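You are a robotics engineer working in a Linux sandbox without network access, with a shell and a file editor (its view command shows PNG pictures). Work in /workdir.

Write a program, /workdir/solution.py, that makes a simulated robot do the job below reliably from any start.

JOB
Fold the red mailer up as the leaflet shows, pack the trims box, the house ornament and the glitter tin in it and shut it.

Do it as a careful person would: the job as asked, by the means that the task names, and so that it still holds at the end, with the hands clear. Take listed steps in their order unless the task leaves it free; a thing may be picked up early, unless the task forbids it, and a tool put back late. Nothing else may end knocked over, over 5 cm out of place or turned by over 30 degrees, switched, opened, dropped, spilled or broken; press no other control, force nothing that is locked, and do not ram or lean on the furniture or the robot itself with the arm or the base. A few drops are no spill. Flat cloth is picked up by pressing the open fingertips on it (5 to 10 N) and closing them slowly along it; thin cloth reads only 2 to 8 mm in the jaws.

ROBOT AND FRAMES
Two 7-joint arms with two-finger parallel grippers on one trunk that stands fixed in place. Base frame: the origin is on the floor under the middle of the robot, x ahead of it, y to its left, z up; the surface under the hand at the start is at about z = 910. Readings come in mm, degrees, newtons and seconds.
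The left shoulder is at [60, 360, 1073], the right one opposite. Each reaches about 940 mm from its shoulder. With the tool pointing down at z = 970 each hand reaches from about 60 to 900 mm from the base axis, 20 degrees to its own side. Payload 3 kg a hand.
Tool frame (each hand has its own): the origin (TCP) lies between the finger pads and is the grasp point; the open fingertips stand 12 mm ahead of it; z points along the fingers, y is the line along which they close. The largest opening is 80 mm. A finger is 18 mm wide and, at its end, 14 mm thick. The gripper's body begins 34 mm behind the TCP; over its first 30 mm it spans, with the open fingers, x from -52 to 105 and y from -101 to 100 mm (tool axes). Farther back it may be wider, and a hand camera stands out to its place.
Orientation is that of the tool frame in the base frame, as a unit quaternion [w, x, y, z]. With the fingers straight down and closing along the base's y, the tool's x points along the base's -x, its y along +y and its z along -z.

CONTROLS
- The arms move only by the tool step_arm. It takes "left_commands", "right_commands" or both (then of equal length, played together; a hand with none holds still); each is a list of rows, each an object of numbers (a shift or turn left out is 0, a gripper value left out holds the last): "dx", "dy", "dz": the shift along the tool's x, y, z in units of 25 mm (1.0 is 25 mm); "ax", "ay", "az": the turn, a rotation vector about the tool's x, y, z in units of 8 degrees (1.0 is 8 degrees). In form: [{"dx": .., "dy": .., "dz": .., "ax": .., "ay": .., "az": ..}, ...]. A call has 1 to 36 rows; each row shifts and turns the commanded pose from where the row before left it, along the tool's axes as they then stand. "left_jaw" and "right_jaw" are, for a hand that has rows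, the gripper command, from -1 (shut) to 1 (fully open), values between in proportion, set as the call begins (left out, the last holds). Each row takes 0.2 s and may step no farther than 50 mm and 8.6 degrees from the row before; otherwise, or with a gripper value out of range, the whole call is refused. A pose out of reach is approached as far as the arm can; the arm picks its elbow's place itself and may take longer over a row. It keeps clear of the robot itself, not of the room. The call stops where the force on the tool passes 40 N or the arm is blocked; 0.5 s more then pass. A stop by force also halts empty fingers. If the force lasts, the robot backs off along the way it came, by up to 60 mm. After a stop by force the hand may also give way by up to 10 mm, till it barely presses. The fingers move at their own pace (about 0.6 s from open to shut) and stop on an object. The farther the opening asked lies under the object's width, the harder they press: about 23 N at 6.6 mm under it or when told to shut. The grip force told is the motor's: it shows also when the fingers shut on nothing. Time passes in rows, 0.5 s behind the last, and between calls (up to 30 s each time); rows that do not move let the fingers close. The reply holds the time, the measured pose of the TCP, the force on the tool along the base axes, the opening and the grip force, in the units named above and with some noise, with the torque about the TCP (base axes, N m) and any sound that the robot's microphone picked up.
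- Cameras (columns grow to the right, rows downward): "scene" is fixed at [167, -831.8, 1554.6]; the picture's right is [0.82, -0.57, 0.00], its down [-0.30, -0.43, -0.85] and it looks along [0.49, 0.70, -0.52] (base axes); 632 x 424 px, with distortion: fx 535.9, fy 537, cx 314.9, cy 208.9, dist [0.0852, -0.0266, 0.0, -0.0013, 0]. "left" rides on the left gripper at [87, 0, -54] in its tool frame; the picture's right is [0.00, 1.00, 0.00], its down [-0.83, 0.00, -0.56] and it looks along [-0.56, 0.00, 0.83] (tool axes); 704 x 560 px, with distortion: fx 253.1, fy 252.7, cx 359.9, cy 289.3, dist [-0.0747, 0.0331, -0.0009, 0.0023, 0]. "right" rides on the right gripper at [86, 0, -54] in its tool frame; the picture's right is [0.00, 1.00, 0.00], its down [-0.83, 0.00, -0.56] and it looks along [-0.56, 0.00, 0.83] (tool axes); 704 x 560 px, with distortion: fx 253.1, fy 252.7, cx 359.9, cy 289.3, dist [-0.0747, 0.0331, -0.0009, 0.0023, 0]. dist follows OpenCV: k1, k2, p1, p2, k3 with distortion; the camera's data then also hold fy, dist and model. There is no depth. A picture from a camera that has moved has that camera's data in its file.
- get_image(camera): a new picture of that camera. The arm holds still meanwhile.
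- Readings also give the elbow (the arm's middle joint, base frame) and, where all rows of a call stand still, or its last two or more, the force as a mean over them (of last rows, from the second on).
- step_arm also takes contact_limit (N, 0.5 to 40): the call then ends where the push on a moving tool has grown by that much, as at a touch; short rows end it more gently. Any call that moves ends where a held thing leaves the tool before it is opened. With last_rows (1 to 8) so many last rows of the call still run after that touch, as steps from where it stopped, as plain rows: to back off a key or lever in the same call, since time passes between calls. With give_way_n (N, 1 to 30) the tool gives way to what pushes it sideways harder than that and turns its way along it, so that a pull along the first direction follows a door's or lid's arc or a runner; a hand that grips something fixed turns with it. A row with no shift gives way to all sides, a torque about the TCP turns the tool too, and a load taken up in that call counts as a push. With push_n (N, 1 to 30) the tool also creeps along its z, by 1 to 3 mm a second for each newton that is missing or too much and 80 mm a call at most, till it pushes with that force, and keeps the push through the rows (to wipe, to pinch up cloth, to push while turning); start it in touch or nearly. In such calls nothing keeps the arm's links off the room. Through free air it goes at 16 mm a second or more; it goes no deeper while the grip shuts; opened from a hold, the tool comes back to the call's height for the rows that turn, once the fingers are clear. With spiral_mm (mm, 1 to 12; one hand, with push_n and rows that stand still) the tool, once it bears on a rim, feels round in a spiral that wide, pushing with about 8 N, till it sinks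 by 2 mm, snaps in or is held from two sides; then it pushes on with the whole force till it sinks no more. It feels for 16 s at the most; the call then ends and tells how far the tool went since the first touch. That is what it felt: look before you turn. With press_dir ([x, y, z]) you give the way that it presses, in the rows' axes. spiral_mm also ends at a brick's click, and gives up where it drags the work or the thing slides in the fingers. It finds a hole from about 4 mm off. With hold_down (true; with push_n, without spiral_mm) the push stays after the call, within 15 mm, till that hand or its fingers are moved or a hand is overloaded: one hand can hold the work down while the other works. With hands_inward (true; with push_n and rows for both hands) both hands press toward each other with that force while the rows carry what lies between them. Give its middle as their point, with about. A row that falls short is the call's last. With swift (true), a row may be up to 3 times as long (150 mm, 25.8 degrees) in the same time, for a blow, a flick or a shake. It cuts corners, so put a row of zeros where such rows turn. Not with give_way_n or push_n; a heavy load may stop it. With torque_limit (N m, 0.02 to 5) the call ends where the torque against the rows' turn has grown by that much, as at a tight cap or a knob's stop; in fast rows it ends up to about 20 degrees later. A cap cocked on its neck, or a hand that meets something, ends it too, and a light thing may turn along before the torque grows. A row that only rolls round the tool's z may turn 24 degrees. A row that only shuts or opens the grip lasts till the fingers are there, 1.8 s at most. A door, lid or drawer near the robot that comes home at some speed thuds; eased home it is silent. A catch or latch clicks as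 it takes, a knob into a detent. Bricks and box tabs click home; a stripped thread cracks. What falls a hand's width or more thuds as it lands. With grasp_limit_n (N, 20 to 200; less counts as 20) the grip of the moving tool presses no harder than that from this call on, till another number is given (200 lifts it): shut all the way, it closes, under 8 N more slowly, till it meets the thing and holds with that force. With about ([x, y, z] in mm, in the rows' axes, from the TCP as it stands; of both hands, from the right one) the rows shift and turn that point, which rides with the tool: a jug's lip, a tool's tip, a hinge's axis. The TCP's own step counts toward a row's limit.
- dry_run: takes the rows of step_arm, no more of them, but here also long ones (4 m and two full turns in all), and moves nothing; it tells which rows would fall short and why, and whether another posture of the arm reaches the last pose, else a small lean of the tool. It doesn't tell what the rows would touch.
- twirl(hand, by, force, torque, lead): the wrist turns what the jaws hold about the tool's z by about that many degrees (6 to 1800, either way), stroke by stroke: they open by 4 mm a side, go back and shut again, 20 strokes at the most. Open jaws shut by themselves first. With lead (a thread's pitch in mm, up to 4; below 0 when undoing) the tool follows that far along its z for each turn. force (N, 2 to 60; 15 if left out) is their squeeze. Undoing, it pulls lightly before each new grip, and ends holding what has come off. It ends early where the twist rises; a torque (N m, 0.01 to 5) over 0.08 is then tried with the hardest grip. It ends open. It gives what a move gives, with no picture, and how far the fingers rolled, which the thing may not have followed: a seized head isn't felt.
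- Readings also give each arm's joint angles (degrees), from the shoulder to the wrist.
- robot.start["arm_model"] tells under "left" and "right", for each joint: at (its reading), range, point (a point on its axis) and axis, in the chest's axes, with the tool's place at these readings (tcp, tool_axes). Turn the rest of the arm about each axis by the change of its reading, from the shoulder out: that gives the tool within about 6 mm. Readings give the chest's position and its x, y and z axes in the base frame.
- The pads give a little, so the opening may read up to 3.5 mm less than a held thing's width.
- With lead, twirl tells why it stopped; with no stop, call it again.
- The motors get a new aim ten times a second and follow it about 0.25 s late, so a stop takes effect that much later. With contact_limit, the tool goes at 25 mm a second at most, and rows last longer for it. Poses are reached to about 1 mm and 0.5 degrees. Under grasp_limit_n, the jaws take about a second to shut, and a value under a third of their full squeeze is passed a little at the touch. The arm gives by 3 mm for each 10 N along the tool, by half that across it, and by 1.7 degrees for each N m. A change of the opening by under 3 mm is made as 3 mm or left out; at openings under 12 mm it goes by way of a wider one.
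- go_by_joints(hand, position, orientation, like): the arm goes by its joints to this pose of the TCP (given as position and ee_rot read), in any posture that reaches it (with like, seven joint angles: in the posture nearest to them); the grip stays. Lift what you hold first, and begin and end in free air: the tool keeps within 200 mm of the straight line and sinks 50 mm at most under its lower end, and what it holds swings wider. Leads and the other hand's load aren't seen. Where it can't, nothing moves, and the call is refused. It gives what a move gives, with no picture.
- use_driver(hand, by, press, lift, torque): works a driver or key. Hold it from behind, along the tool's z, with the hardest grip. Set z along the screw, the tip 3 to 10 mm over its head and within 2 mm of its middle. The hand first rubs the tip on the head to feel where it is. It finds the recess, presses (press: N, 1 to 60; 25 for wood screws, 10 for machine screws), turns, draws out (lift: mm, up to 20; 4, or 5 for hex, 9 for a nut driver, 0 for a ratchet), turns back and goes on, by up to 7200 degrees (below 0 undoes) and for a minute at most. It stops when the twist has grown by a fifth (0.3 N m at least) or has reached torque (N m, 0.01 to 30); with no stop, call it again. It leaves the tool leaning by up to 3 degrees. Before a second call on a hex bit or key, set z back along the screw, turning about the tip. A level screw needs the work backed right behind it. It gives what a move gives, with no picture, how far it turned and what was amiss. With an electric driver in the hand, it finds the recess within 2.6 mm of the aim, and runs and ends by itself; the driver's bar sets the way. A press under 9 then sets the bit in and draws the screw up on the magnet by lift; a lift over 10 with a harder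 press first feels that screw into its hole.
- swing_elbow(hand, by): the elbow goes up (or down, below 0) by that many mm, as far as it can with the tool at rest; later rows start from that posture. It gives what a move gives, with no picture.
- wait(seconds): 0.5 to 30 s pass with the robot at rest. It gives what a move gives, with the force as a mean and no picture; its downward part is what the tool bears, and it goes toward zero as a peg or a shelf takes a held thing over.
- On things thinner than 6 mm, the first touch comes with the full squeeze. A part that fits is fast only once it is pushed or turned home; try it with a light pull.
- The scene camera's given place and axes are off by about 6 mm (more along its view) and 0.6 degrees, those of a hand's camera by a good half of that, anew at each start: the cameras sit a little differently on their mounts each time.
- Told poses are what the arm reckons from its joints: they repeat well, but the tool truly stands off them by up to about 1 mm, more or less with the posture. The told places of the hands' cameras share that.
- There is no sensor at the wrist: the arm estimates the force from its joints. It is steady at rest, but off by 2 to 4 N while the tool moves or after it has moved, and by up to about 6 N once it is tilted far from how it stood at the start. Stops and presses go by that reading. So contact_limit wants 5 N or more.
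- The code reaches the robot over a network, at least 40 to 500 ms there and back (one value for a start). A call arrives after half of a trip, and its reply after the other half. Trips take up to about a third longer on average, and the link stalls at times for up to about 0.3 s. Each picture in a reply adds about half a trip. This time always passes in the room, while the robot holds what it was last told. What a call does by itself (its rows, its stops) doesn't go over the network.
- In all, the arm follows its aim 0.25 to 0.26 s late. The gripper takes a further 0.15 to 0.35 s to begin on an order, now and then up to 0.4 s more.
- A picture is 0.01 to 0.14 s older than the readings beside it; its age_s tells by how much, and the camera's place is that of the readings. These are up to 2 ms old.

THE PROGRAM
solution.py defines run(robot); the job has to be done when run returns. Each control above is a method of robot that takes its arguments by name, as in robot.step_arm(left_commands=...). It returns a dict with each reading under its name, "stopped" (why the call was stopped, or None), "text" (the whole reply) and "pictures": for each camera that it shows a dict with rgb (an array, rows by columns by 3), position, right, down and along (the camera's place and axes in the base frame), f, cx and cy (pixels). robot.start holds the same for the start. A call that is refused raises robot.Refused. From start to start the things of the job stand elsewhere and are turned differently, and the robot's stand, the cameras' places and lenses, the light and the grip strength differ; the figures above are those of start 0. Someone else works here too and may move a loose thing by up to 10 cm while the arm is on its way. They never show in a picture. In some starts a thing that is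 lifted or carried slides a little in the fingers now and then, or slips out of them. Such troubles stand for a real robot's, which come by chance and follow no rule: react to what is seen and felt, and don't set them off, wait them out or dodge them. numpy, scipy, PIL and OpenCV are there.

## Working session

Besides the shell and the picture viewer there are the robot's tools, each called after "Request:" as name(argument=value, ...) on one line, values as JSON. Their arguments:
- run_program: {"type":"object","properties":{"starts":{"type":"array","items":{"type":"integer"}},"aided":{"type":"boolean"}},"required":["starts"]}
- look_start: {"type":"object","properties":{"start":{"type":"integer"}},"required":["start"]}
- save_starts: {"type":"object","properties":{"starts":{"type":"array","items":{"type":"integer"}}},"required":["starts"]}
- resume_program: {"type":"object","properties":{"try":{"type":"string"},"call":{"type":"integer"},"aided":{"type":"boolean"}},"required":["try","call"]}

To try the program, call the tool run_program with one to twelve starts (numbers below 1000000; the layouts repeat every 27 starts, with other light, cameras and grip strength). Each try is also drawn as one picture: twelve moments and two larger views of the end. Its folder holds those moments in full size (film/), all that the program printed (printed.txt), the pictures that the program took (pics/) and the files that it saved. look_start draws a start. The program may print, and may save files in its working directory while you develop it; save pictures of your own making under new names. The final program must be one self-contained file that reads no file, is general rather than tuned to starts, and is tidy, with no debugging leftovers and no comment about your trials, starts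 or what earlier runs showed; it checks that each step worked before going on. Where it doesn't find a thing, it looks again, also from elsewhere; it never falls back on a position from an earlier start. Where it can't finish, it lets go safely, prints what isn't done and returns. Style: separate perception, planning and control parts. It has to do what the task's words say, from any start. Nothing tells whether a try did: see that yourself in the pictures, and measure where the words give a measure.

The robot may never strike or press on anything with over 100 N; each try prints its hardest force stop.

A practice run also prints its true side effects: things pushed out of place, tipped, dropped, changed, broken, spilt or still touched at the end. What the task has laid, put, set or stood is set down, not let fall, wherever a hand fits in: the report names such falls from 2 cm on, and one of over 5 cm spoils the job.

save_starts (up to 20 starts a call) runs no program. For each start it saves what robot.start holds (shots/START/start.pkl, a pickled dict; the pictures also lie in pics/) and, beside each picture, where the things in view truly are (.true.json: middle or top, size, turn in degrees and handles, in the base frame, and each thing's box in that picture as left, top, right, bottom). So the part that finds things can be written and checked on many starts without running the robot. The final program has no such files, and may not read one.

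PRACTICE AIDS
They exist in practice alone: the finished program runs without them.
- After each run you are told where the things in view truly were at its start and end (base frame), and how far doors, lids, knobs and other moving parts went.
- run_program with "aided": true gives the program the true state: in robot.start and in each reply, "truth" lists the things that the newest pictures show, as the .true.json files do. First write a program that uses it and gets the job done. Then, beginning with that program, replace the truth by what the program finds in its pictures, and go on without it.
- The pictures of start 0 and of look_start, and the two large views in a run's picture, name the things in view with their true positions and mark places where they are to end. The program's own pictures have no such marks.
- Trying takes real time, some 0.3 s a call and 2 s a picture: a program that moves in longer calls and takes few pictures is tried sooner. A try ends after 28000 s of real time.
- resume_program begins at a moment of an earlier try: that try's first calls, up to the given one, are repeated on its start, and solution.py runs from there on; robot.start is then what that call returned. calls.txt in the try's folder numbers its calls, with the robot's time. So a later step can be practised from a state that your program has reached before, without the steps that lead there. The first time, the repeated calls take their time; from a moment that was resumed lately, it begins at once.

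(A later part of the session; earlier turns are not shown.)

Request:
run_program(starts=[60,61,62,63,64,65,66,67,68,69,70,71], aided=true)

```text
start 60: the program ran to its end; ended at 177 s after 109 calls; force stops 0; side effects: none; picture: runs/129_start60/film.png
truly, at the start (base frame, mm): red mailer middle [607.0, 73.0, 911.0], turned 34.0 degrees; trims box middle [734.0, -160.0, 919.0], turned -176.0 degrees; red mailer inside top [605.0, 76.0, 913.0], turned 34.0 degrees; house ornament middle [606.0, -186.0, 919.0], turned 161.0 degrees; glitter tin middle [870.0, -53.0, 919.0], turned 12.0 degrees; red mailer lid middle [510.0, 218.0, 911.0], turned to -0.0 degrees (shut 90.0, open 0.0); red mailer back wall middle [558.0, 146.0, 911.0], turned to -0.0 degrees (shut 90.0, open 0.0); red mailer left lid wing middle [417.0, 155.0, 911.0], turned to 0.0 degrees (shut 90.0, open 0.0); red mailer tuck flap middle [464.0, 287.0, 911.0], turned to -0.0 degrees (shut 90.0, open 0.0); snowy tree middle [565.0, -307.0, 957.0], turned -90.0 degrees; red mailer left back ear middle [460.0, 79.0, 911.0], turned to 0.0 degrees (shut 90.0, open 0.0); red mailer right lid wing middle [603.0, 280.0, 911.0], turned to 0.0 degrees (shut 90.0, open 0.0); snowy tree middle [618.0, -360.0, 957.0], turned -90.0 degrees; red mailer right back ear middle [658.0, 211.0, 911.0], turned to 0.0 degrees (shut 90.0, open 0.0); red door gable middle [502.0, -400.0, 975.0], turned -135.0 degrees; blue window gable middle [531.0, -430.0, 975.0], turned -135.0 degrees
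truly, at the end (base frame, mm): red mailer middle [548.0, 148.0, 912.0], turned -90.0 degrees; trims box middle [736.0, -199.0, 919.0], turned 90.0 degrees; red mailer inside top [552.0, 148.0, 913.0], turned -90.0 degrees; house ornament middle [619.0, -199.0, 919.0], turned 90.0 degrees; glitter tin middle [864.0, -46.0, 919.0], turned 8.0 degrees; red mailer right lid wing middle [722.0, 36.0, 912.0], turned to 0.1 degrees (shut 90.0, open 0.0); red mailer tuck flap middle [805.0, 148.0, 912.0], turned to 0.1 degrees (shut 90.0, open 0.0); red mailer lid middle [722.0, 148.0, 911.0], turned to 0.0 degrees (shut 90.0, open 0.0); red mailer right back ear middle [634.0, 29.0, 912.0], turned to 0.1 degrees (shut 90.0, open 0.0); red mailer back wall middle [636.0, 148.0, 912.0], turned to -0.0 degrees (shut 90.0, open 0.0); leaflet middle [964.0, -325.0, 1043.0], turned -90.0 degrees; red mailer right inner wall middle [548.0, -59.0, 912.0], turned to 0.1 degrees (shut 90.0, open 0.0); red mailer right wall top middle [548.0, -22.0, 912.0], turned to 0.2 degrees (shut 90.0, open 0.0); red mailer left inner wall middle [547.0, 354.0, 912.0], turned to -0.0 degrees (shut 90.0, open 0.0); red mailer left front ear middle [461.0, 266.0, 912.0], turned to 0.1 degrees (shut 90.0, open 0.0); red mailer right outer wall middle [548.0, 15.0, 912.0], turned to -0.0 degrees (shut 90.0, open 0.0)
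truly, parts that move: red mailer lid turns from 90 (shut) to 0 (open) degrees: -0 at the start, -0.1 to -0 on the way, 0 at the end; red mailer back wall turns from 90 (shut) to 0 (open) degrees: -0 at the start, -0 to -0 on the way, -0 at the end; red mailer left lid wing turns from 90 (shut) to 0 (open) degrees: 0 at the start, -0.2 to 0 on the way, 0 at the end; red mailer tuck flap turns from 90 (shut) to 0 (open) degrees: -0 at the start, -0 to 0.1 on the way, 0.1 at the end; red mailer left back ear turns from 90 (shut) to 0 (open) degrees: 0 at the start, 0 to 0.1 on the way, 0.1 at the end; red mailer right lid wing turns from 90 (shut) to 0 (open) degrees: 0 at the start, 0 to 0.1 on the way, 0.1 at the end; red mailer right back ear turns from 90 (shut) to 0 (open) degrees: 0 at the start, 0 to 0.1 on the way, 0.1 at the end; red mailer left front ear turns from 90 (shut) to 0 (open) degrees: -0 at the start, -0 to 0.1 on the way, 0.1 at the end
Trying to lay the blank out: the thing left the fingers.
Trying to lay the blank out: a move of the right hand is out of reach.
Trying to lay the blank out: a move of the right hand is out of reach.
Trying to lay the blank out: a move of the right hand is out of reach.
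Trying to lay the blank out: a move of the right hand is out of reach.
Trying to lay the blank out: a move of the right hand is out of reach.
Trying to lay the blank out: a move of the right hand is out of reach.

start 61: the program ran to its end; ended at 981 s after 641 calls; force stops 0; side effects: none; picture: runs/129_start61/film.png
truly, at the start (base frame, mm): red mailer middle [662.0, 99.0, 911.0], turned -70.0 degrees; trims box middle [624.0, -204.0, 919.0], turned -88.0 degrees; red mailer inside top [666.0, 100.0, 913.0], turned -70.0 degrees; house ornament middle [511.0, -281.0, 919.0], turned 54.0 degrees; glitter tin middle [800.0, -138.0, 919.0], turned -178.0 degrees; red door gable middle [502.0, -450.0, 975.0], turned -135.0 degrees; snowy tree middle [565.0, -357.0, 957.0], turned -90.0 degrees; window wall middle [472.0, -420.0, 949.0], turned -135.0 degrees; window wall middle [442.0, -390.0, 949.0], turned -135.0 degrees; blue window gable middle [531.0, -479.0, 975.0], turned -135.0 degrees; red mailer left outer wall middle [617.0, 223.0, 911.0], turned to -0.0 degrees (shut 90.0, open 0.0); red mailer left front ear middle [540.0, 181.0, 911.0], turned to -0.0 degrees (shut 90.0, open 0.0); red mailer left wall top middle [604.0, 258.0, 911.0], turned to 0.0 degrees (shut 90.0, open 0.0); red mailer left inner wall middle [592.0, 293.0, 911.0], turned to 0.0 degrees (shut 90.0, open 0.0); snowy tree middle [618.0, -410.0, 957.0], turned -90.0 degrees; wall holder middle [487.0, -435.0, 919.0], turned -135.0 degrees
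truly, at the end (base frame, mm): red mailer right wall top middle [561.0, 5.0, 980.0], turned to 87.5 degrees (shut 90.0, open 0.0); red mailer left wall top middle [560.0, 196.0, 980.0], turned to 89.2 degrees (shut 90.0, open 0.0); red mailer left front ear middle [529.0, 195.0, 944.0], turned to 89.5 degrees (shut 90.0, open 0.0); red mailer right lid wing middle [562.0, 14.0, 953.0], turned to 90.5 degrees (shut 90.0, open 0.0); red mailer left lid wing middle [561.0, 187.0, 953.0], turned to 91.2 degrees (shut 90.0, open 0.0); red mailer right outer wall middle [561.0, 2.0, 946.0], turned to 89.6 degrees (shut 90.0, open 0.0); red mailer left outer wall middle [560.0, 199.0, 946.0], turned to 89.6 degrees (shut 90.0, open 0.0); red mailer right inner wall middle [561.0, 9.0, 946.0], turned to 91.8 degrees (shut 90.0, open 0.0); red mailer left inner wall middle [560.0, 192.0, 946.0], turned to 90.2 degrees (shut 90.0, open 0.0); red mailer lid middle [560.0, 100.0, 978.0], turned to 90.7 degrees (shut 90.0, open 0.0); red mailer front wall middle [506.0, 100.0, 945.0], turned to 89.2 degrees (shut 90.0, open 0.0); red mailer tuck flap middle [509.0, 100.0, 946.0], turned to 88.9 degrees (shut 90.0, open 0.0); dishwasher tablet middle [620.0, 360.0, 917.0], turned -66.0 degrees; dishwasher tablet middle [635.0, 420.0, 917.0], turned -78.0 degrees; dishwasher program dial middle [453.0, 315.0, 797.0], turned to 0.0 degrees (shut 0.0, open 240.0); dishwasher tablet middle [620.0, 480.0, 917.0], turned -90.0 degrees
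truly, parts that move: red mailer left outer wall turns from 90 (shut) to 0 (open) degrees: -0 at the start, -0.1 to 90.4 on the way, 89.6 at the end; red mailer left front ear turns from 90 (shut) to 0 (open) degrees: -0 at the start, -28.4 to 124.1 on the way, 89.5 at the end; red mailer left wall top turns from 90 (shut) to 0 (open) degrees: 0 at the start, 0 to 99.4 on the way, 89.2 at the end; red mailer left inner wall turns from 90 (shut) to 0 (open) degrees: 0 at the start, 0 to 107.9 on the way, 90.2 at the end; red mailer right front ear turns from 90 (shut) to 0 (open) degrees: -0 at the start, -28.4 to 124.1 on the way, 89.5 at the end; red mailer left back ear turns from 90 (shut) to 0 (open) degrees: 0 at the start, -28.4 to 134.1 on the way, 89.5 at the end; red mailer right outer wall turns from 90 (shut) to 0 (open) degrees: -0 at the start, -1.9 to 90.4 on the way, 89.6 at the end; red mailer right wall top turns from 90 (shut) to 0 (open) degrees: 0 at the start, -0.5 to 98.9 on the way, 87.5 at the end

start 62: the program ran to its end; ended at 1221 s after 698 calls; force stops 0; side effects: none; picture: runs/129_start62/film.png
truly, at the start (base frame, mm): red mailer middle [592.0, 110.0, 911.0], turned -81.0 degrees; trims box middle [813.0, -120.0, 919.0], turned -32.0 degrees; red mailer inside top [596.0, 110.0, 913.0], turned -81.0 degrees; house ornament middle [565.0, -229.0, 919.0], turned 170.0 degrees; glitter tin middle [659.0, -187.0, 919.0], turned 65.0 degrees; window wall middle [492.0, -340.0, 949.0], turned -135.0 degrees; window wall middle [522.0, -370.0, 949.0], turned -135.0 degrees; red door gable middle [552.0, -400.0, 975.0], turned -135.0 degrees; snowy tree middle [615.0, -307.0, 957.0], turned -90.0 degrees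; blue window gable middle [581.0, -430.0, 975.0], turned -135.0 degrees; red mailer left front ear middle [487.0, 213.0, 911.0], turned to -0.0 degrees (shut 90.0, open 0.0); red mailer left outer wall middle [570.0, 240.0, 911.0], turned to -0.0 degrees (shut 90.0, open 0.0); wall holder middle [537.0, -385.0, 919.0], turned -135.0 degrees; red mailer left wall top middle [564.0, 277.0, 911.0], turned to 0.0 degrees (shut 90.0, open 0.0); red mailer front wall middle [505.0, 95.0, 911.0], turned to -0.0 degrees (shut 90.0, open 0.0); red mailer left inner wall middle [558.0, 314.0, 911.0], turned to 0.0 degrees (shut 90.0, open 0.0)
truly, at the end (base frame, mm): red mailer left wall top middle [576.0, 194.0, 980.0], turned to 89.8 degrees (shut 90.0, open 0.0); red mailer right wall top middle [576.0, 4.0, 980.0], turned to 89.6 degrees (shut 90.0, open 0.0); red mailer left front ear middle [546.0, 194.0, 944.0], turned to 89.5 degrees (shut 90.0, open 0.0); red mailer right front ear middle [546.0, 4.0, 944.0], turned to 89.5 degrees (shut 90.0, open 0.0); red mailer left lid wing middle [578.0, 185.0, 953.0], turned to 93.0 degrees (shut 90.0, open 0.0); red mailer right lid wing middle [578.0, 13.0, 953.0], turned to 91.8 degrees (shut 90.0, open 0.0); red mailer left outer wall middle [576.0, 198.0, 946.0], turned to 89.6 degrees (shut 90.0, open 0.0); red mailer right outer wall middle [576.0, 1.0, 946.0], turned to 89.6 degrees (shut 90.0, open 0.0); red mailer left inner wall middle [576.0, 191.0, 946.0], turned to 89.6 degrees (shut 90.0, open 0.0); red mailer right inner wall middle [576.0, 8.0, 946.0], turned to 89.8 degrees (shut 90.0, open 0.0); red mailer lid middle [577.0, 99.0, 978.0], turned to 90.7 degrees (shut 90.0, open 0.0); red mailer front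 wall middle [522.0, 99.0, 945.0], turned to 89.2 degrees (shut 90.0, open 0.0); dishwasher tablet middle [670.0, 410.0, 917.0], turned -66.0 degrees; window wall middle [492.0, -340.0, 949.0], turned -135.0 degrees; snowy tree middle [615.0, -307.0, 957.0], turned -90.0 degrees; dishwasher program dial middle [503.0, 365.0, 797.0], turned to 0.0 degrees (shut 0.0, open 240.0)
truly, parts that move: red mailer left front ear turns from 90 (shut) to 0 (open) degrees: -0 at the start, -27.9 to 126.3 on the way, 89.5 at the end; red mailer left outer wall turns from 90 (shut) to 0 (open) degrees: -0 at the start, -0 to 90.4 on the way, 89.6 at the end; red mailer left wall top turns from 90 (shut) to 0 (open) degrees: 0 at the start, 0 to 99.1 on the way, 89.8 at the end; red mailer front wall turns from 90 (shut) to 0 (open) degrees: -0 at the start, -0 to 147.3 on the way, 89.2 at the end; red mailer left inner wall turns from 90 (shut) to 0 (open) degrees: 0 at the start, 0 to 110 on the way, 89.6 at the end; red mailer right outer wall turns from 90 (shut) to 0 (open) degrees: -0 at the start, -1.1 to 90.4 on the way, 89.6 at the end; red mailer right wall top turns from 90 (shut) to 0 (open) degrees: 0 at the start, -0.6 to 98.9 on the way, 89.6 at the end; red mailer left back ear turns from 90 (shut) to 0 (open) degrees: 0 at the start, -27.5 to 134.4 on the way, 89.5 at the end

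start 63: the program ran to its end; ended at 1112 s after 635 calls; force stops 0; side effects: none; picture: runs/129_start63/film.png
truly, at the start (base frame, mm): red mailer middle [557.0, 134.0, 911.0], turned -87.0 degrees; trims box middle [806.0, -61.0, 919.0], turned -106.0 degrees; red mailer inside top [561.0, 134.0, 913.0], turned -87.0 degrees; house ornament middle [693.0, -179.0, 919.0], turned 176.0 degrees; glitter tin middle [803.0, -163.0, 919.0], turned -135.0 degrees; blue window gable middle [531.0, -380.0, 975.0], turned -135.0 degrees; red door gable middle [502.0, -350.0, 975.0], turned -135.0 degrees; snowy tree middle [618.0, -310.0, 957.0], turned -90.0 degrees; snowy tree middle [565.0, -257.0, 957.0], turned -90.0 degrees; window wall middle [472.0, -320.0, 949.0], turned -135.0 degrees; red mailer left wall top middle [547.0, 304.0, 911.0], turned to 0.0 degrees (shut 90.0, open 0.0); red mailer left outer wall middle [549.0, 266.0, 911.0], turned to -0.0 degrees (shut 90.0, open 0.0); red mailer left inner wall middle [545.0, 340.0, 911.0], turned to 0.0 degrees (shut 90.0, open 0.0); window wall middle [442.0, -290.0, 949.0], turned -135.0 degrees; red mailer left back ear middle [636.0, 258.0, 911.0], turned to 0.0 degrees (shut 90.0, open 0.0); wall holder middle [487.0, -335.0, 919.0], turned -135.0 degrees
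truly, at the end (base frame, mm): red mailer left wall top middle [561.0, 197.0, 980.0], turned to 88.8 degrees (shut 90.0, open 0.0); red mailer right wall top middle [563.0, 6.0, 980.0], turned to 88.5 degrees (shut 90.0, open 0.0); red mailer left front ear middle [530.0, 196.0, 944.0], turned to 89.5 degrees (shut 90.0, open 0.0); red mailer left lid wing middle [562.0, 187.0, 953.0], turned to 92.6 degrees (shut 90.0, open 0.0); red mailer right lid wing middle [564.0, 15.0, 953.0], turned to 92.3 degrees (shut 90.0, open 0.0); red mailer left outer wall middle [561.0, 200.0, 946.0], turned to 89.6 degrees (shut 90.0, open 0.0); red mailer right outer wall middle [563.0, 3.0, 946.0], turned to 89.6 degrees (shut 90.0, open 0.0); red mailer left inner wall middle [561.0, 193.0, 946.0], turned to 90.6 degrees (shut 90.0, open 0.0); red mailer right inner wall middle [563.0, 10.0, 946.0], turned to 90.8 degrees (shut 90.0, open 0.0); red mailer lid middle [562.0, 101.0, 978.0], turned to 90.2 degrees (shut 90.0, open 0.0); red mailer tuck flap middle [510.0, 101.0, 947.0], turned to 89.5 degrees (shut 90.0, open 0.0); red mailer front wall middle [507.0, 101.0, 945.0], turned to 89.2 degrees (shut 90.0, open 0.0); window wall middle [442.0, -290.0, 949.0], turned -135.0 degrees; snowy tree middle [565.0, -257.0, 957.0], turned -90.0 degrees; window wall middle [472.0, -320.0, 949.0], turned -135.0 degrees; red door gable middle [502.0, -350.0, 975.0], turned -135.0 degrees
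truly, parts that move: red mailer left wall top turns from 90 (shut) to 0 (open) degrees: 0 at the start, 0 to 99.4 on the way, 88.8 at the end; red mailer left outer wall turns from 90 (shut) to 0 (open) degrees: -0 at the start, -0.3 to 90.4 on the way, 89.6 at the end; red mailer left inner wall turns from 90 (shut) to 0 (open) degrees: 0 at the start, 0 to 109.5 on the way, 90.6 at the end; red mailer left back ear turns from 90 (shut) to 0 (open) degrees: 0 at the start, -29.2 to 132.9 on the way, 89.5 at the end; red mailer right outer wall turns from 90 (shut) to 0 (open) degrees: -0 at the start, -1.2 to 90.4 on the way, 89.6 at the end; red mailer right wall top turns from 90 (shut) to 0 (open) degrees: 0 at the start, -0.6 to 98.9 on the way, 88.5 at the end; red mailer right back ear turns from 90 (shut) to 0 (open) degrees: 0 at the start, -29.2 to 134.4 on the way, 89.5 at the end; red mailer right inner wall turns from 90 (shut) to 0 (open) degrees: 0 at the start, 0 to 110.7 on the way, 90.8 at the end

start 64: the program ran to its end; ended at 1652 s after 966 calls; force stops 0; side effects: none; picture: runs/129_start64/film.png
truly, at the start (base frame, mm): red mailer middle [644.0, 163.0, 911.0], turned -100.0 degrees; trims box middle [775.0, -152.0, 919.0], turned -19.0 degrees; red mailer inside top [648.0, 162.0, 913.0], turned -100.0 degrees; house ornament middle [576.0, -144.0, 919.0], turned -101.0 degrees; glitter tin middle [680.0, -134.0, 919.0], turned -9.0 degrees; red mailer front wall middle [558.0, 178.0, 911.0], turned to 0.0 degrees (shut 90.0, open 0.0); red door gable middle [552.0, -350.0, 975.0], turned -135.0 degrees; red mailer left front ear middle [579.0, 295.0, 911.0], turned to -0.0 degrees (shut 90.0, open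 0.0); window wall middle [492.0, -290.0, 949.0], turned -135.0 degrees; window wall middle [522.0, -320.0, 949.0], turned -135.0 degrees; blue window gable middle [581.0, -380.0, 975.0], turned -135.0 degrees; red mailer left outer wall middle [666.0, 294.0, 911.0], turned to -0.0 degrees (shut 90.0, open 0.0); snowy tree middle [615.0, -257.0, 957.0], turned -90.0 degrees; red mailer right front ear middle [539.0, 61.0, 911.0], turned to -0.0 degrees (shut 90.0, open 0.0); red mailer left wall top middle [673.0, 331.0, 911.0], turned to 0.0 degrees (shut 90.0, open 0.0); wall holder middle [537.0, -335.0, 919.0], turned -135.0 degrees
truly, at the end (base frame, mm): red mailer right wall top middle [576.0, 6.0, 980.0], turned to 88.5 degrees (shut 90.0, open 0.0); red mailer left wall top middle [574.0, 197.0, 979.0], turned to 92.2 degrees (shut 90.0, open 0.0); red mailer right front ear middle [546.0, 6.0, 944.0], turned to 89.5 degrees (shut 90.0, open 0.0); red mailer left lid wing middle [576.0, 187.0, 953.0], turned to 92.5 degrees (shut 90.0, open 0.0); red mailer right lid wing middle [578.0, 15.0, 953.0], turned to 91.4 degrees (shut 90.0, open 0.0); red mailer right outer wall middle [576.0, 3.0, 946.0], turned to 89.6 degrees (shut 90.0, open 0.0); red mailer left outer wall middle [574.0, 200.0, 946.0], turned to 89.6 degrees (shut 90.0, open 0.0); red mailer right inner wall middle [576.0, 10.0, 946.0], turned to 90.9 degrees (shut 90.0, open 0.0); red mailer left inner wall middle [574.0, 193.0, 946.0], turned to 87.2 degrees (shut 90.0, open 0.0); red mailer lid middle [576.0, 101.0, 978.0], turned to 90.7 degrees (shut 90.0, open 0.0); red mailer front wall middle [521.0, 101.0, 945.0], turned to 89.2 degrees (shut 90.0, open 0.0); red mailer tuck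 flap middle [524.0, 101.0, 946.0], turned to 89.0 degrees (shut 90.0, open 0.0); window wall middle [492.0, -290.0, 949.0], turned -135.0 degrees; red mailer back wall middle [629.0, 102.0, 946.0], turned to 91.1 degrees (shut 90.0, open 0.0); snowy tree middle [615.0, -257.0, 957.0], turned -90.0 degrees; window wall middle [522.0, -320.0, 949.0], turned -135.0 degrees
truly, parts that move: red mailer front wall turns from 90 (shut) to 0 (open) degrees: 0 at the start, 0 to 147.3 on the way, 89.2 at the end; red mailer left front ear turns from 90 (shut) to 0 (open) degrees: -0 at the start, -27.9 to 124.9 on the way, 89.5 at the end; red mailer left outer wall turns from 90 (shut) to 0 (open) degrees: -0 at the start, -0 to 90.4 on the way, 89.6 at the end; red mailer right front ear turns from 90 (shut) to 0 (open) degrees: -0 at the start, -27.9 to 123.8 on the way, 89.5 at the end; red mailer left wall top turns from 90 (shut) to 0 (open) degrees: 0 at the start, 0 to 99.5 on the way, 92.2 at the end; red mailer right wall top turns from 90 (shut) to 0 (open) degrees: 0 at the start, -0.5 to 99.1 on the way, 88.5 at the end; red mailer right outer wall turns from 90 (shut) to 0 (open) degrees: -0 at the start, -1.9 to 90.4 on the way, 89.6 at the end; red mailer right inner wall turns from 90 (shut) to 0 (open) degrees: 0 at the start, 0 to 114.1 on the way, 90.9 at the end
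Trying to roll the right wall in: the right wall's tabs didn't click home.

start 65: the program ran to its end; ended at 1194 s after 731 calls; force stops 0; side effects: none; picture: runs/129_start65/film.png
truly, at the start (base frame, mm): red mailer middle [644.0, 201.0, 911.0], turned -108.0 degrees; trims box middle [756.0, -109.0, 919.0], turned 145.0 degrees; red mailer inside top [648.0, 200.0, 913.0], turned -108.0 degrees; house ornament middle [542.0, -161.0, 919.0], turned -127.0 degrees; glitter tin middle [477.0, 35.0, 919.0], turned -19.0 degrees; red mailer left front ear middle [598.0, 341.0, 911.0], turned to -0.0 degrees (shut 90.0, open 0.0); red mailer left outer wall middle [684.0, 327.0, 911.0], turned to -0.0 degrees (shut 90.0, open 0.0); red mailer front wall middle [560.0, 228.0, 911.0], turned to 0.0 degrees (shut 90.0, open 0.0); red mailer left wall top middle [696.0, 363.0, 911.0], turned to 0.0 degrees (shut 90.0, open 0.0); dishwasher tablet middle [620.0, 460.0, 917.0], turned -66.0 degrees; red mailer left inner wall middle [707.0, 398.0, 911.0], turned to 0.0 degrees (shut 90.0, open 0.0); snowy tree middle [565.0, -257.0, 957.0], turned -90.0 degrees; red mailer right inner wall middle [581.0, 4.0, 911.0], turned to 0.0 degrees (shut 90.0, open 0.0); red mailer left back ear middle [763.0, 288.0, 911.0], turned to 0.0 degrees (shut 90.0, open 0.0); window wall middle [442.0, -290.0, 949.0], turned -135.0 degrees; red mailer right wall top middle [592.0, 39.0, 911.0], turned to 0.0 degrees (shut 90.0, open 0.0)
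truly, at the end (base frame, mm): red mailer right wall top middle [563.0, 5.0, 980.0], turned to 88.3 degrees (shut 90.0, open 0.0); red mailer left wall top middle [562.0, 196.0, 980.0], turned to 90.3 degrees (shut 90.0, open 0.0); red mailer right lid wing middle [564.0, 14.0, 952.0], turned to 91.8 degrees (shut 90.0, open 0.0); red mailer right outer wall middle [563.0, 2.0, 946.0], turned to 89.6 degrees (shut 90.0, open 0.0); red mailer left lid wing middle [563.0, 186.0, 952.0], turned to 92.0 degrees (shut 90.0, open 0.0); red mailer right inner wall middle [563.0, 9.0, 946.0], turned to 91.1 degrees (shut 90.0, open 0.0); red mailer left outer wall middle [562.0, 199.0, 946.0], turned to 89.6 degrees (shut 90.0, open 0.0); red mailer left inner wall middle [562.0, 192.0, 946.0], turned to 89.1 degrees (shut 90.0, open 0.0); red mailer lid middle [562.0, 100.0, 977.0], turned to 91.4 degrees (shut 90.0, open 0.0); red mailer front wall middle [508.0, 100.0, 945.0], turned to 89.3 degrees (shut 90.0, open 0.0); window wall middle [442.0, -290.0, 949.0], turned -135.0 degrees; snowy tree middle [565.0, -257.0, 957.0], turned -90.0 degrees; window wall middle [472.0, -320.0, 949.0], turned -135.0 degrees; red door gable middle [502.0, -350.0, 975.0], turned -135.0 degrees; dishwasher tablet middle [620.0, 460.0, 917.0], turned -66.0 degrees; wall holder middle [487.0, -335.0, 919.0], turned -135.0 degrees
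truly, parts that move: red mailer left front ear turns from 90 (shut) to 0 (open) degrees: -0 at the start, -28.4 to 122.3 on the way, 89.5 at the end; red mailer left outer wall turns from 90 (shut) to 0 (open) degrees: -0 at the start, -0 to 90.3 on the way, 89.6 at the end; red mailer front wall turns from 90 (shut) to 0 (open) degrees: 0 at the start, 0 to 147.5 on the way, 89.3 at the end; red mailer left wall top turns from 90 (shut) to 0 (open) degrees: 0 at the start, 0 to 99.1 on the way, 90.3 at the end; red mailer left inner wall turns from 90 (shut) to 0 (open) degrees: 0 at the start, 0 to 104.9 on the way, 89.1 at the end; red mailer right inner wall turns from 90 (shut) to 0 (open) degrees: 0 at the start, 0 to 111.5 on the way, 91.1 at the end; red mailer left back ear turns from 90 (shut) to 0 (open) degrees: 0 at the start, -24.8 to 132.9 on the way, 89.5 at the end; red mailer right wall top turns from 90 (shut) to 0 (open) degrees: 0 at the start, -0.3 to 98.8 on the way, 88.3 at the end
Trying to raise the back wall: the left hand missed the card.

start 66: the program ran to its end; ended at 1008 s after 669 calls; force stops 0; side effects: none; picture: runs/129_start66/film.png
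truly, at the start (base frame, mm): red mailer middle [625.0, 159.0, 911.0], turned -101.0 degrees; trims box middle [663.0, -142.0, 919.0], turned 14.0 degrees; red mailer inside top [629.0, 158.0, 913.0], turned -101.0 degrees; house ornament middle [536.0, -158.0, 919.0], turned -80.0 degrees; glitter tin middle [818.0, -93.0, 919.0], turned 151.0 degrees; snowy tree middle [565.0, -257.0, 957.0], turned -90.0 degrees; snowy tree middle [618.0, -310.0, 957.0], turned -90.0 degrees; red mailer front wall middle [539.0, 176.0, 911.0], turned to 0.0 degrees (shut 90.0, open 0.0); red door gable middle [502.0, -350.0, 975.0], turned -135.0 degrees; blue window gable middle [531.0, -380.0, 975.0], turned -135.0 degrees; red mailer left front ear middle [564.0, 292.0, 911.0], turned to -0.0 degrees (shut 90.0, open 0.0); window wall middle [472.0, -320.0, 949.0], turned -135.0 degrees; red mailer left outer wall middle [651.0, 289.0, 911.0], turned to -0.0 degrees (shut 90.0, open 0.0); window wall middle [442.0, -290.0, 949.0], turned -135.0 degrees; red mailer left wall top middle [659.0, 325.0, 911.0], turned to 0.0 degrees (shut 90.0, open 0.0); red mailer right front ear middle [517.0, 59.0, 911.0], turned to -0.0 degrees (shut 90.0, open 0.0)
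truly, at the end (base frame, mm): red mailer right wall top middle [564.0, 3.0, 980.0], turned to 88.8 degrees (shut 90.0, open 0.0); red mailer left wall top middle [559.0, 193.0, 980.0], turned to 88.6 degrees (shut 90.0, open 0.0); red mailer right front ear middle [534.0, 2.0, 944.0], turned to 89.5 degrees (shut 90.0, open 0.0); red mailer right lid wing middle [566.0, 11.0, 952.0], turned to 90.2 degrees (shut 90.0, open 0.0); red mailer right outer wall middle [564.0, 0.0, 946.0], turned to 89.6 degrees (shut 90.0, open 0.0); red mailer right inner wall middle [564.0, 7.0, 946.0], turned to 90.6 degrees (shut 90.0, open 0.0); red mailer left lid wing middle [561.0, 185.0, 952.0], turned to 89.9 degrees (shut 90.0, open 0.0); red mailer left outer wall middle [559.0, 197.0, 946.0], turned to 89.6 degrees (shut 90.0, open 0.0); red mailer left inner wall middle [559.0, 190.0, 946.0], turned to 90.8 degrees (shut 90.0, open 0.0); red mailer lid middle [562.0, 98.0, 977.0], turned to 91.4 degrees (shut 90.0, open 0.0); red mailer front wall middle [507.0, 97.0, 945.0], turned to 89.2 degrees (shut 90.0, open 0.0); window wall middle [442.0, -290.0, 949.0], turned -135.0 degrees; snowy tree middle [565.0, -257.0, 957.0], turned -90.0 degrees; window wall middle [472.0, -320.0, 949.0], turned -135.0 degrees; red door gable middle [502.0, -350.0, 975.0], turned -135.0 degrees; dishwasher tablet middle [620.0, 460.0, 917.0], turned -66.0 degrees
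truly, parts that move: red mailer front wall turns from 90 (shut) to 0 (open) degrees: 0 at the start, 0 to 146.8 on the way, 89.2 at the end; red mailer left front ear turns from 90 (shut) to 0 (open) degrees: -0 at the start, -27.4 to 123.6 on the way, 89.5 at the end; red mailer left outer wall turns from 90 (shut) to 0 (open) degrees: -0 at the start, -0 to 90.3 on the way, 89.6 at the end; red mailer left wall top turns from 90 (shut) to 0 (open) degrees: 0 at the start, 0 to 99.3 on the way, 88.6 at the end; red mailer right front ear turns from 90 (shut) to 0 (open) degrees: -0 at the start, -27.4 to 126.1 on the way, 89.5 at the end; red mailer right outer wall turns from 90 (shut) to 0 (open) degrees: -0 at the start, -1.7 to 90.4 on the way, 89.6 at the end; red mailer right wall top turns from 90 (shut) to 0 (open) degrees: 0 at the start, -0.2 to 98.1 on the way, 88.8 at the end; red mailer right inner wall turns from 90 (shut) to 0 (open) degrees: 0 at the start, 0 to 109.1 on the way, 90.6 at the end

start 67: the program ran to its end; ended at 943 s after 637 calls; force stops 0; side effects: none; picture: runs/129_start67/film.png
truly, at the start (base frame, mm): red mailer middle [665.0, 127.0, 911.0], turned -57.0 degrees; trims box middle [809.0, -215.0, 919.0], turned -9.0 degrees; red mailer inside top [668.0, 129.0, 913.0], turned -57.0 degrees; house ornament middle [586.0, -210.0, 919.0], turned 132.0 degrees; glitter tin middle [722.0, -197.0, 919.0], turned -149.0 degrees; window wall middle [492.0, -340.0, 949.0], turned -135.0 degrees; red mailer left outer wall middle [593.0, 238.0, 911.0], turned to -0.0 degrees (shut 90.0, open 0.0); red door gable middle [552.0, -400.0, 975.0], turned -135.0 degrees; window wall middle [522.0,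 -370.0, 949.0], turned -135.0 degrees; red mailer left wall top middle [573.0, 270.0, 911.0], turned to 0.0 degrees (shut 90.0, open 0.0); red mailer left back ear middle [673.0, 273.0, 911.0], turned to 0.0 degrees (shut 90.0, open 0.0); red mailer left front ear middle [528.0, 180.0, 911.0], turned to -0.0 degrees (shut 90.0, open 0.0); snowy tree middle [615.0, -307.0, 957.0], turned -90.0 degrees; red mailer left inner wall middle [553.0, 300.0, 911.0], turned to 0.0 degrees (shut 90.0, open 0.0); blue window gable middle [581.0, -430.0, 975.0], turned -135.0 degrees; red mailer back wall middle [739.0, 174.0, 911.0], turned to -0.0 degrees (shut 90.0, open 0.0)
truly, at the end (base frame, mm): red mailer right wall top middle [577.0, 4.0, 980.0], turned to 88.9 degrees (shut 90.0, open 0.0); red mailer left wall top middle [576.0, 195.0, 980.0], turned to 89.7 degrees (shut 90.0, open 0.0); red mailer right front ear middle [546.0, 4.0, 944.0], turned to 89.5 degrees (shut 90.0, open 0.0); red mailer left front ear middle [545.0, 194.0, 944.0], turned to 89.5 degrees (shut 90.0, open 0.0); red mailer right lid wing middle [578.0, 13.0, 952.0], turned to 90.5 degrees (shut 90.0, open 0.0); red mailer right outer wall middle [577.0, 1.0, 946.0], turned to 89.6 degrees (shut 90.0, open 0.0); red mailer left lid wing middle [577.0, 186.0, 952.0], turned to 90.7 degrees (shut 90.0, open 0.0); red mailer left outer wall middle [576.0, 198.0, 946.0], turned to 89.6 degrees (shut 90.0, open 0.0); red mailer right inner wall middle [577.0, 8.0, 946.0], turned to 90.5 degrees (shut 90.0, open 0.0); red mailer left inner wall middle [576.0, 191.0, 946.0], turned to 89.7 degrees (shut 90.0, open 0.0); red mailer lid middle [576.0, 99.0, 977.0], turned to 91.5 degrees (shut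 90.0, open 0.0); red mailer front wall middle [522.0, 99.0, 945.0], turned to 89.3 degrees (shut 90.0, open 0.0); window wall middle [492.0, -340.0, 949.0], turned -135.0 degrees; dishwasher tablet middle [670.0, 410.0, 917.0], turned -66.0 degrees; snowy tree middle [615.0, -307.0, 957.0], turned -90.0 degrees; dishwasher program dial middle [503.0, 365.0, 797.0], turned to 0.0 degrees (shut 0.0, open 240.0)
truly, parts that move: red mailer left outer wall turns from 90 (shut) to 0 (open) degrees: -0 at the start, -0 to 90.4 on the way, 89.6 at the end; red mailer left wall top turns from 90 (shut) to 0 (open) degrees: 0 at the start, 0 to 99 on the way, 89.7 at the end; red mailer left back ear turns from 90 (shut) to 0 (open) degrees: 0 at the start, -22.5 to 134 on the way, 89.5 at the end; red mailer left front ear turns from 90 (shut) to 0 (open) degrees: -0 at the start, -30.6 to 125.1 on the way, 89.5 at the end; red mailer left inner wall turns from 90 (shut) to 0 (open) degrees: 0 at the start, 0 to 109.1 on the way, 89.7 at the end; red mailer back wall turns from 90 (shut) to 0 (open) degrees: -0 at the start, -0.1 to 146.9 on the way, 91 at the end; red mailer right front ear turns from 90 (shut) to 0 (open) degrees: -0 at the start, -30.6 to 123.3 on the way, 89.5 at the end; red mailer front wall turns from 90 (shut) to 0 (open) degrees: 0 at the start, 0 to 148.2 on the way, 89.3 at the end

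start 68: the program ran to its end; ended at 1198 s after 626 calls; force stops 0; side effects: none; picture: runs/129_start68/film.png
truly, at the start (base frame, mm): red mailer middle [617.0, 52.0, 911.0], turned -106.0 degrees; trims box middle [737.0, -217.0, 919.0], turned -51.0 degrees; red mailer inside top [621.0, 51.0, 913.0], turned -106.0 degrees; house ornament middle [526.0, -265.0, 919.0], turned 9.0 degrees; glitter tin middle [631.0, -259.0, 919.0], turned 67.0 degrees; window wall middle [442.0, -390.0, 949.0], turned -135.0 degrees; window wall middle [472.0, -420.0, 949.0], turned -135.0 degrees; red door gable middle [502.0, -450.0, 975.0], turned -135.0 degrees; snowy tree middle [565.0, -357.0, 957.0], turned -90.0 degrees; blue window gable middle [531.0, -479.0, 975.0], turned -135.0 degrees; wall holder middle [487.0, -435.0, 919.0], turned -135.0 degrees; red mailer front wall middle [533.0, 77.0, 911.0], turned to 0.0 degrees (shut 90.0, open 0.0); snowy tree middle [618.0, -410.0, 957.0], turned -90.0 degrees; red mailer left front ear middle [567.0, 191.0, 911.0], turned to -0.0 degrees (shut 90.0, open 0.0); red mailer right front ear middle [501.0, -38.0, 911.0], turned to -0.0 degrees (shut 90.0, open 0.0); red mailer right inner wall middle [560.0, -146.0, 911.0], turned to 0.0 degrees (shut 90.0, open 0.0)
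truly, at the end (base frame, mm): red mailer right wall top middle [569.0, -13.0, 980.0], turned to 88.4 degrees (shut 90.0, open 0.0); red mailer left wall top middle [562.0, 177.0, 979.0], turned to 92.8 degrees (shut 90.0, open 0.0); red mailer right lid wing middle [570.0, -4.0, 953.0], turned to 93.3 degrees (shut 90.0, open 0.0); red mailer left lid wing middle [564.0, 167.0, 953.0], turned to 93.3 degrees (shut 90.0, open 0.0); red mailer right outer wall middle [570.0, -17.0, 946.0], turned to 89.6 degrees (shut 90.0, open 0.0); red mailer left outer wall middle [562.0, 180.0, 946.0], turned to 89.6 degrees (shut 90.0, open 0.0); red mailer right inner wall middle [569.0, -10.0, 946.0], turned to 91.0 degrees (shut 90.0, open 0.0); red mailer left inner wall middle [562.0, 173.0, 946.0], turned to 86.6 degrees (shut 90.0, open 0.0); red mailer lid middle [566.0, 82.0, 978.0], turned to 90.9 degrees (shut 90.0, open 0.0); red mailer front wall middle [511.0, 80.0, 945.0], turned to 89.3 degrees (shut 90.0, open 0.0); red mailer tuck flap middle [514.0, 80.0, 945.0], turned to 88.7 degrees (shut 90.0, open 0.0); dishwasher tablet middle [620.0, 360.0, 917.0], turned -66.0 degrees; dishwasher tablet middle [635.0, 420.0, 917.0], turned -78.0 degrees; dishwasher program dial middle [453.0, 315.0, 797.0], turned to 0.0 degrees (shut 0.0, open 240.0); snowy tree middle [565.0, -357.0, 957.0], turned -90.0 degrees; window wall middle [442.0, -390.0, 949.0], turned -135.0 degrees
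truly, parts that move: red mailer front wall turns from 90 (shut) to 0 (open) degrees: 0 at the start, 0 to 147.6 on the way, 89.3 at the end; red mailer left front ear turns from 90 (shut) to 0 (open) degrees: -0 at the start, -28.6 to 123.2 on the way, 89.5 at the end; red mailer right front ear turns from 90 (shut) to 0 (open) degrees: -0 at the start, -28.6 to 127 on the way, 89.5 at the end; red mailer right inner wall turns from 90 (shut) to 0 (open) degrees: 0 at the start, 0 to 109.7 on the way, 91 at the end; red mailer left outer wall turns from 90 (shut) to 0 (open) degrees: -0 at the start, -0.1 to 90.3 on the way, 89.6 at the end; red mailer left wall top turns from 90 (shut) to 0 (open) degrees: 0 at the start, 0 to 99.3 on the way, 92.8 at the end; red mailer right back ear turns from 90 (shut) to 0 (open) degrees: 0 at the start, -28 to 133.1 on the way, 89.5 at the end; red mailer right wall top turns from 90 (shut) to 0 (open) degrees: 0 at the start, -0.5 to 99.2 on the way, 88.4 at the end

start 69: the program ran to its end; ended at 1178 s after 769 calls; force stops 0; side effects: none; picture: runs/129_start69/film.png
truly, at the start (base frame, mm): red mailer middle [728.0, 101.0, 911.0], turned 65.0 degrees; trims box middle [853.0, -226.0, 919.0], turned -95.0 degrees; red mailer inside top [724.0, 102.0, 913.0], turned 65.0 degrees; house ornament middle [662.0, -224.0, 919.0], turned 85.0 degrees; glitter tin middle [771.0, -135.0, 919.0], turned 156.0 degrees; window wall middle [542.0, -340.0, 949.0], turned -135.0 degrees; red mailer lid middle [570.0, 175.0, 911.0], turned to -0.0 degrees (shut 90.0, open 0.0); window wall middle [572.0, -370.0, 949.0], turned -135.0 degrees; red mailer tuck flap middle [495.0, 210.0, 911.0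], turned to -0.0 degrees (shut 90.0, open 0.0); red mailer right lid wing middle [618.0, 276.0, 911.0], turned to 0.0 degrees (shut 90.0, open 0.0); red mailer back wall middle [648.0, 138.0, 911.0], turned to -0.0 degrees (shut 90.0, open 0.0); red door gable middle [602.0, -400.0, 975.0], turned -135.0 degrees; red mailer left lid wing middle [523.0, 73.0, 911.0], turned to 0.0 degrees (shut 90.0, open 0.0); red mailer right back ear middle [700.0, 245.0, 911.0], turned to 0.0 degrees (shut 90.0, open 0.0); snowy tree middle [665.0, -307.0, 957.0], turned -90.0 degrees; wall holder middle [587.0, -385.0, 919.0], turned -135.0 degrees
truly, at the end (base frame, mm): red mailer right wall top middle [623.0, 3.0, 980.0], turned to 88.3 degrees (shut 90.0, open 0.0); red mailer left wall top middle [621.0, 193.0, 980.0], turned to 88.8 degrees (shut 90.0, open 0.0); red mailer right front ear middle [592.0, 2.0, 944.0], turned to 89.5 degrees (shut 90.0, open 0.0); red mailer right lid wing middle [624.0, 11.0, 953.0], turned to 90.8 degrees (shut 90.0, open 0.0); red mailer left lid wing middle [622.0, 184.0, 953.0], turned to 91.0 degrees (shut 90.0, open 0.0); red mailer right outer wall middle [623.0, -1.0, 946.0], turned to 89.6 degrees (shut 90.0, open 0.0); red mailer right inner wall middle [623.0, 6.0, 946.0], turned to 91.1 degrees (shut 90.0, open 0.0); red mailer left outer wall middle [621.0, 196.0, 946.0], turned to 89.6 degrees (shut 90.0, open 0.0); red mailer left inner wall middle [621.0, 189.0, 946.0], turned to 90.6 degrees (shut 90.0, open 0.0); red mailer lid middle [622.0, 98.0, 978.0], turned to 90.6 degrees (shut 90.0, open 0.0); red mailer front wall middle [567.0, 97.0, 945.0], turned to 89.2 degrees (shut 90.0, open 0.0); red mailer tuck flap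 middle [570.0, 97.0, 946.0], turned to 89.1 degrees (shut 90.0, open 0.0); window wall middle [542.0, -340.0, 949.0], turned -135.0 degrees; dishwasher tablet middle [720.0, 410.0, 917.0], turned -66.0 degrees; snowy tree middle [665.0, -307.0, 957.0], turned -90.0 degrees; dishwasher program dial middle [553.0, 365.0, 797.0], turned to 0.0 degrees (shut 0.0, open 240.0)
truly, parts that move: red mailer lid turns from 90 (shut) to 0 (open) degrees: -0 at the start, -6.8 to 90.6 on the way, 90.6 at the end; red mailer tuck flap turns from 90 (shut) to 0 (open) degrees: -0 at the start, -0.1 to 111.2 on the way, 89.1 at the end; red mailer right lid wing turns from 90 (shut) to 0 (open) degrees: 0 at the start, -1 to 171.4 on the way, 90.8 at the end; red mailer back wall turns from 90 (shut) to 0 (open) degrees: -0 at the start, -0.4 to 148.2 on the way, 91.1 at the end; red mailer left lid wing turns from 90 (shut) to 0 (open) degrees: 0 at the start, -0.3 to 171.5 on the way, 91 at the end; red mailer right back ear turns from 90 (shut) to 0 (open) degrees: 0 at the start, -26.3 to 134.1 on the way, 89.5 at the end; red mailer left wall top turns from 90 (shut) to 0 (open) degrees: 0 at the start, -0.1 to 99.4 on the way, 88.8 at the end; red mailer left outer wall turns from 90 (shut) to 0 (open) degrees: -0 at the start, -1.9 to 90.3 on the way, 89.6 at the end
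Trying to pack the trims box: the thing left the fingers.

start 70: the program ran to its end; ended at 1174 s after 744 calls; force stops 2, the hardest at 40 N; side effects: none; picture: runs/129_start70/film.png
truly, at the start (base frame, mm): red mailer middle [607.0, 12.0, 911.0], turned -52.0 degrees; trims box middle [613.0, -273.0, 919.0], turned 170.0 degrees; red mailer inside top [610.0, 15.0, 913.0], turned -52.0 degrees; house ornament middle [515.0, -197.0, 919.0], turned 136.0 degrees; glitter tin middle [749.0, -239.0, 919.0], turned 114.0 degrees; red mailer left outer wall middle [526.0, 117.0, 911.0], turned to -0.0 degrees (shut 90.0, open 0.0); red mailer left wall top middle [503.0, 147.0, 911.0], turned to 0.0 degrees (shut 90.0, open 0.0); red mailer left back ear middle [603.0, 159.0, 911.0], turned to 0.0 degrees (shut 90.0, open 0.0); red mailer left inner wall middle [481.0, 176.0, 911.0], turned to 0.0 degrees (shut 90.0, open 0.0); red mailer left front ear middle [466.0, 53.0, 911.0], turned to -0.0 degrees (shut 90.0, open 0.0); red mailer back wall middle [677.0, 66.0, 911.0], turned to -0.0 degrees (shut 90.0, open 0.0); red mailer left lid wing middle [676.0, 208.0, 911.0], turned to 0.0 degrees (shut 90.0, open 0.0); red mailer front wall middle [538.0, -41.0, 911.0], turned to 0.0 degrees (shut 90.0, open 0.0); red door gable middle [452.0, -500.0, 975.0], turned -135.0 degrees; window wall middle [392.0, -440.0, 949.0], turned -135.0 degrees; window wall middle [422.0, -470.0, 949.0], turned -135.0 degrees
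truly, at the end (base frame, mm): red mailer right wall top middle [525.0, -47.0, 980.0], turned to 89.2 degrees (shut 90.0, open 0.0); red mailer left wall top middle [515.0, 143.0, 980.0], turned to 90.3 degrees (shut 90.0, open 0.0); red mailer right front ear middle [495.0, -49.0, 944.0], turned to 89.5 degrees (shut 90.0, open 0.0); red mailer left front ear middle [485.0, 141.0, 944.0], turned to 89.5 degrees (shut 90.0, open 0.0); red mailer right lid wing middle [526.0, -38.0, 952.0], turned to 93.0 degrees (shut 90.0, open 0.0); red mailer right outer wall middle [525.0, -51.0, 946.0], turned to 89.6 degrees (shut 90.0, open 0.0); red mailer left lid wing middle [518.0, 134.0, 952.0], turned to 91.0 degrees (shut 90.0, open 0.0); red mailer right inner wall middle [525.0, -43.0, 946.0], turned to 90.2 degrees (shut 90.0, open 0.0); red mailer left outer wall middle [515.0, 146.0, 946.0], turned to 89.6 degrees (shut 90.0, open 0.0); red mailer left inner wall middle [516.0, 139.0, 946.0], turned to 89.1 degrees (shut 90.0, open 0.0); red mailer lid middle [521.0, 48.0, 977.0], turned to 91.4 degrees (shut 90.0, open 0.0); red mailer front wall middle [466.0, 45.0, 945.0], turned to 89.3 degrees (shut 90.0, open 0.0); dishwasher tablet middle [570.0, 310.0, 917.0], turned -66.0 degrees; dishwasher tablet middle [585.0, 370.0, 917.0], turned -78.0 degrees; dishwasher program dial middle [403.0, 265.0, 797.0], turned to 0.0 degrees (shut 0.0, open 240.0); dishwasher tablet middle [570.0, 430.0, 917.0], turned -90.0 degrees
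truly, parts that move: red mailer left outer wall turns from 90 (shut) to 0 (open) degrees: -0 at the start, -0 to 90.4 on the way, 89.6 at the end; red mailer left wall top turns from 90 (shut) to 0 (open) degrees: 0 at the start, 0 to 99.3 on the way, 90.3 at the end; red mailer left back ear turns from 90 (shut) to 0 (open) degrees: 0 at the start, -26.4 to 132.1 on the way, 89.5 at the end; red mailer left inner wall turns from 90 (shut) to 0 (open) degrees: 0 at the start, 0 to 106.4 on the way, 89.1 at the end; red mailer left front ear turns from 90 (shut) to 0 (open) degrees: -0 at the start, -27.9 to 126 on the way, 89.5 at the end; red mailer back wall turns from 90 (shut) to 0 (open) degrees: -0 at the start, -0.1 to 148.2 on the way, 91.1 at the end; red mailer left lid wing turns from 90 (shut) to 0 (open) degrees: 0 at the start, 0 to 171.1 on the way, 91 at the end; red mailer front wall turns from 90 (shut) to 0 (open) degrees: 0 at the start, 0 to 147.3 on the way, 89.3 at the end
Trying to roll the right wall in: stopped in row 3 (right hand): the force on the tool passed its limit at 40 N (the readings are from after the stop).
Trying to pack the trims box: the thing left the fingers.

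start 71: the program ran to its end; ended at 1214 s after 775 calls; force stops 0; side effects: none; picture: runs/129_start71/film.png
truly, at the start (base frame, mm): red mailer middle [667.0, 75.0, 911.0], turned -53.0 degrees; trims box middle [633.0, -287.0, 919.0], turned 147.0 degrees; red mailer inside top [670.0, 78.0, 913.0], turned -53.0 degrees; house ornament middle [512.0, -226.0, 919.0], turned 91.0 degrees; glitter tin middle [638.0, -144.0, 919.0], turned -151.0 degrees; red mailer left outer wall middle [586.0, 181.0, 911.0], turned to -0.0 degrees (shut 90.0, open 0.0); red mailer left back ear middle [664.0, 222.0, 911.0], turned to 0.0 degrees (shut 90.0, open 0.0); red mailer left wall top middle [564.0, 210.0, 911.0], turned to 0.0 degrees (shut 90.0, open 0.0); red mailer back wall middle [737.0, 129.0, 911.0], turned to -0.0 degrees (shut 90.0, open 0.0); red mailer left front ear middle [526.0, 117.0, 911.0], turned to -0.0 degrees (shut 90.0, open 0.0); red mailer left inner wall middle [541.0, 240.0, 911.0], turned to 0.0 degrees (shut 90.0, open 0.0); red mailer front wall middle [597.0, 22.0, 911.0], turned to 0.0 degrees (shut 90.0, open 0.0); red mailer left lid wing middle [737.0, 270.0, 911.0], turned to 0.0 degrees (shut 90.0, open 0.0); red mailer lid middle [806.0, 181.0, 911.0], turned to -0.0 degrees (shut 90.0, open 0.0); snowy tree middle [515.0, -357.0, 957.0], turned -90.0 degrees; dishwasher tablet middle [570.0, 360.0, 917.0], turned -66.0 degrees
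truly, at the end (base frame, mm): red mailer left wall top middle [511.0, 181.0, 980.0], turned to 88.7 degrees (shut 90.0, open 0.0); red mailer right wall top middle [518.0, -10.0, 980.0], turned to 87.0 degrees (shut 90.0, open 0.0); red mailer left front ear middle [480.0, 179.0, 944.0], turned to 89.5 degrees (shut 90.0, open 0.0); red mailer left lid wing middle [512.0, 171.0, 953.0], turned to 93.5 degrees (shut 90.0, open 0.0); red mailer left outer wall middle [510.0, 184.0, 946.0], turned to 89.6 degrees (shut 90.0, open 0.0); red mailer right lid wing middle [519.0, -1.0, 953.0], turned to 90.5 degrees (shut 90.0, open 0.0); red mailer left inner wall middle [511.0, 177.0, 946.0], turned to 90.7 degrees (shut 90.0, open 0.0); red mailer right outer wall middle [518.0, -13.0, 946.0], turned to 89.6 degrees (shut 90.0, open 0.0); red mailer right inner wall middle [517.0, -6.0, 946.0], turned to 92.4 degrees (shut 90.0, open 0.0); red mailer lid middle [514.0, 86.0, 978.0], turned to 90.7 degrees (shut 90.0, open 0.0); red mailer front wall middle [460.0, 84.0, 945.0], turned to 89.2 degrees (shut 90.0, open 0.0); red mailer tuck flap middle [463.0, 84.0, 946.0], turned to 89.0 degrees (shut 90.0, open 0.0); dishwasher tablet middle [570.0, 360.0, 917.0], turned -66.0 degrees; dishwasher tablet middle [585.0, 420.0, 917.0], turned -78.0 degrees; dishwasher program dial middle [403.0, 315.0, 797.0], turned to 0.0 degrees (shut 0.0, open 240.0); snowy tree middle [515.0, -357.0, 957.0], turned -90.0 degrees
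truly, parts that move: red mailer left outer wall turns from 90 (shut) to 0 (open) degrees: -0 at the start, -0.3 to 90.3 on the way, 89.6 at the end; red mailer left back ear turns from 90 (shut) to 0 (open) degrees: 0 at the start, -23.6 to 134.5 on the way, 89.5 at the end; red mailer left wall top turns from 90 (shut) to 0 (open) degrees: 0 at the start, 0 to 99.3 on the way, 88.7 at the end; red mailer back wall turns from 90 (shut) to 0 (open) degrees: -0 at the start, -0.1 to 147.2 on the way, 91.1 at the end; red mailer left front ear turns from 90 (shut) to 0 (open) degrees: -0 at the start, -28.2 to 125.8 on the way, 89.5 at the end; red mailer left inner wall turns from 90 (shut) to 0 (open) degrees: 0 at the start, 0 to 109.5 on the way, 90.7 at the end; red mailer front wall turns from 90 (shut) to 0 (open) degrees: 0 at the start, 0 to 147.5 on the way, 89.2 at the end; red mailer left lid wing turns from 90 (shut) to 0 (open) degrees: 0 at the start, 0 to 172 on the way, 93.5 at the end
Trying to pack the trims box: the trims box isn't seen in the box.
Trying to pack the trims box: a move of the right hand is out of reach.
Trying to pack the trims box: a move of the right hand is out of reach.
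Trying to pack the trims box: a move of the right hand is out of reach.
Trying to pack the trims box: a move of the right hand is out of reach.
Trying to pack the trims box: a move of the right hand is out of reach.
```

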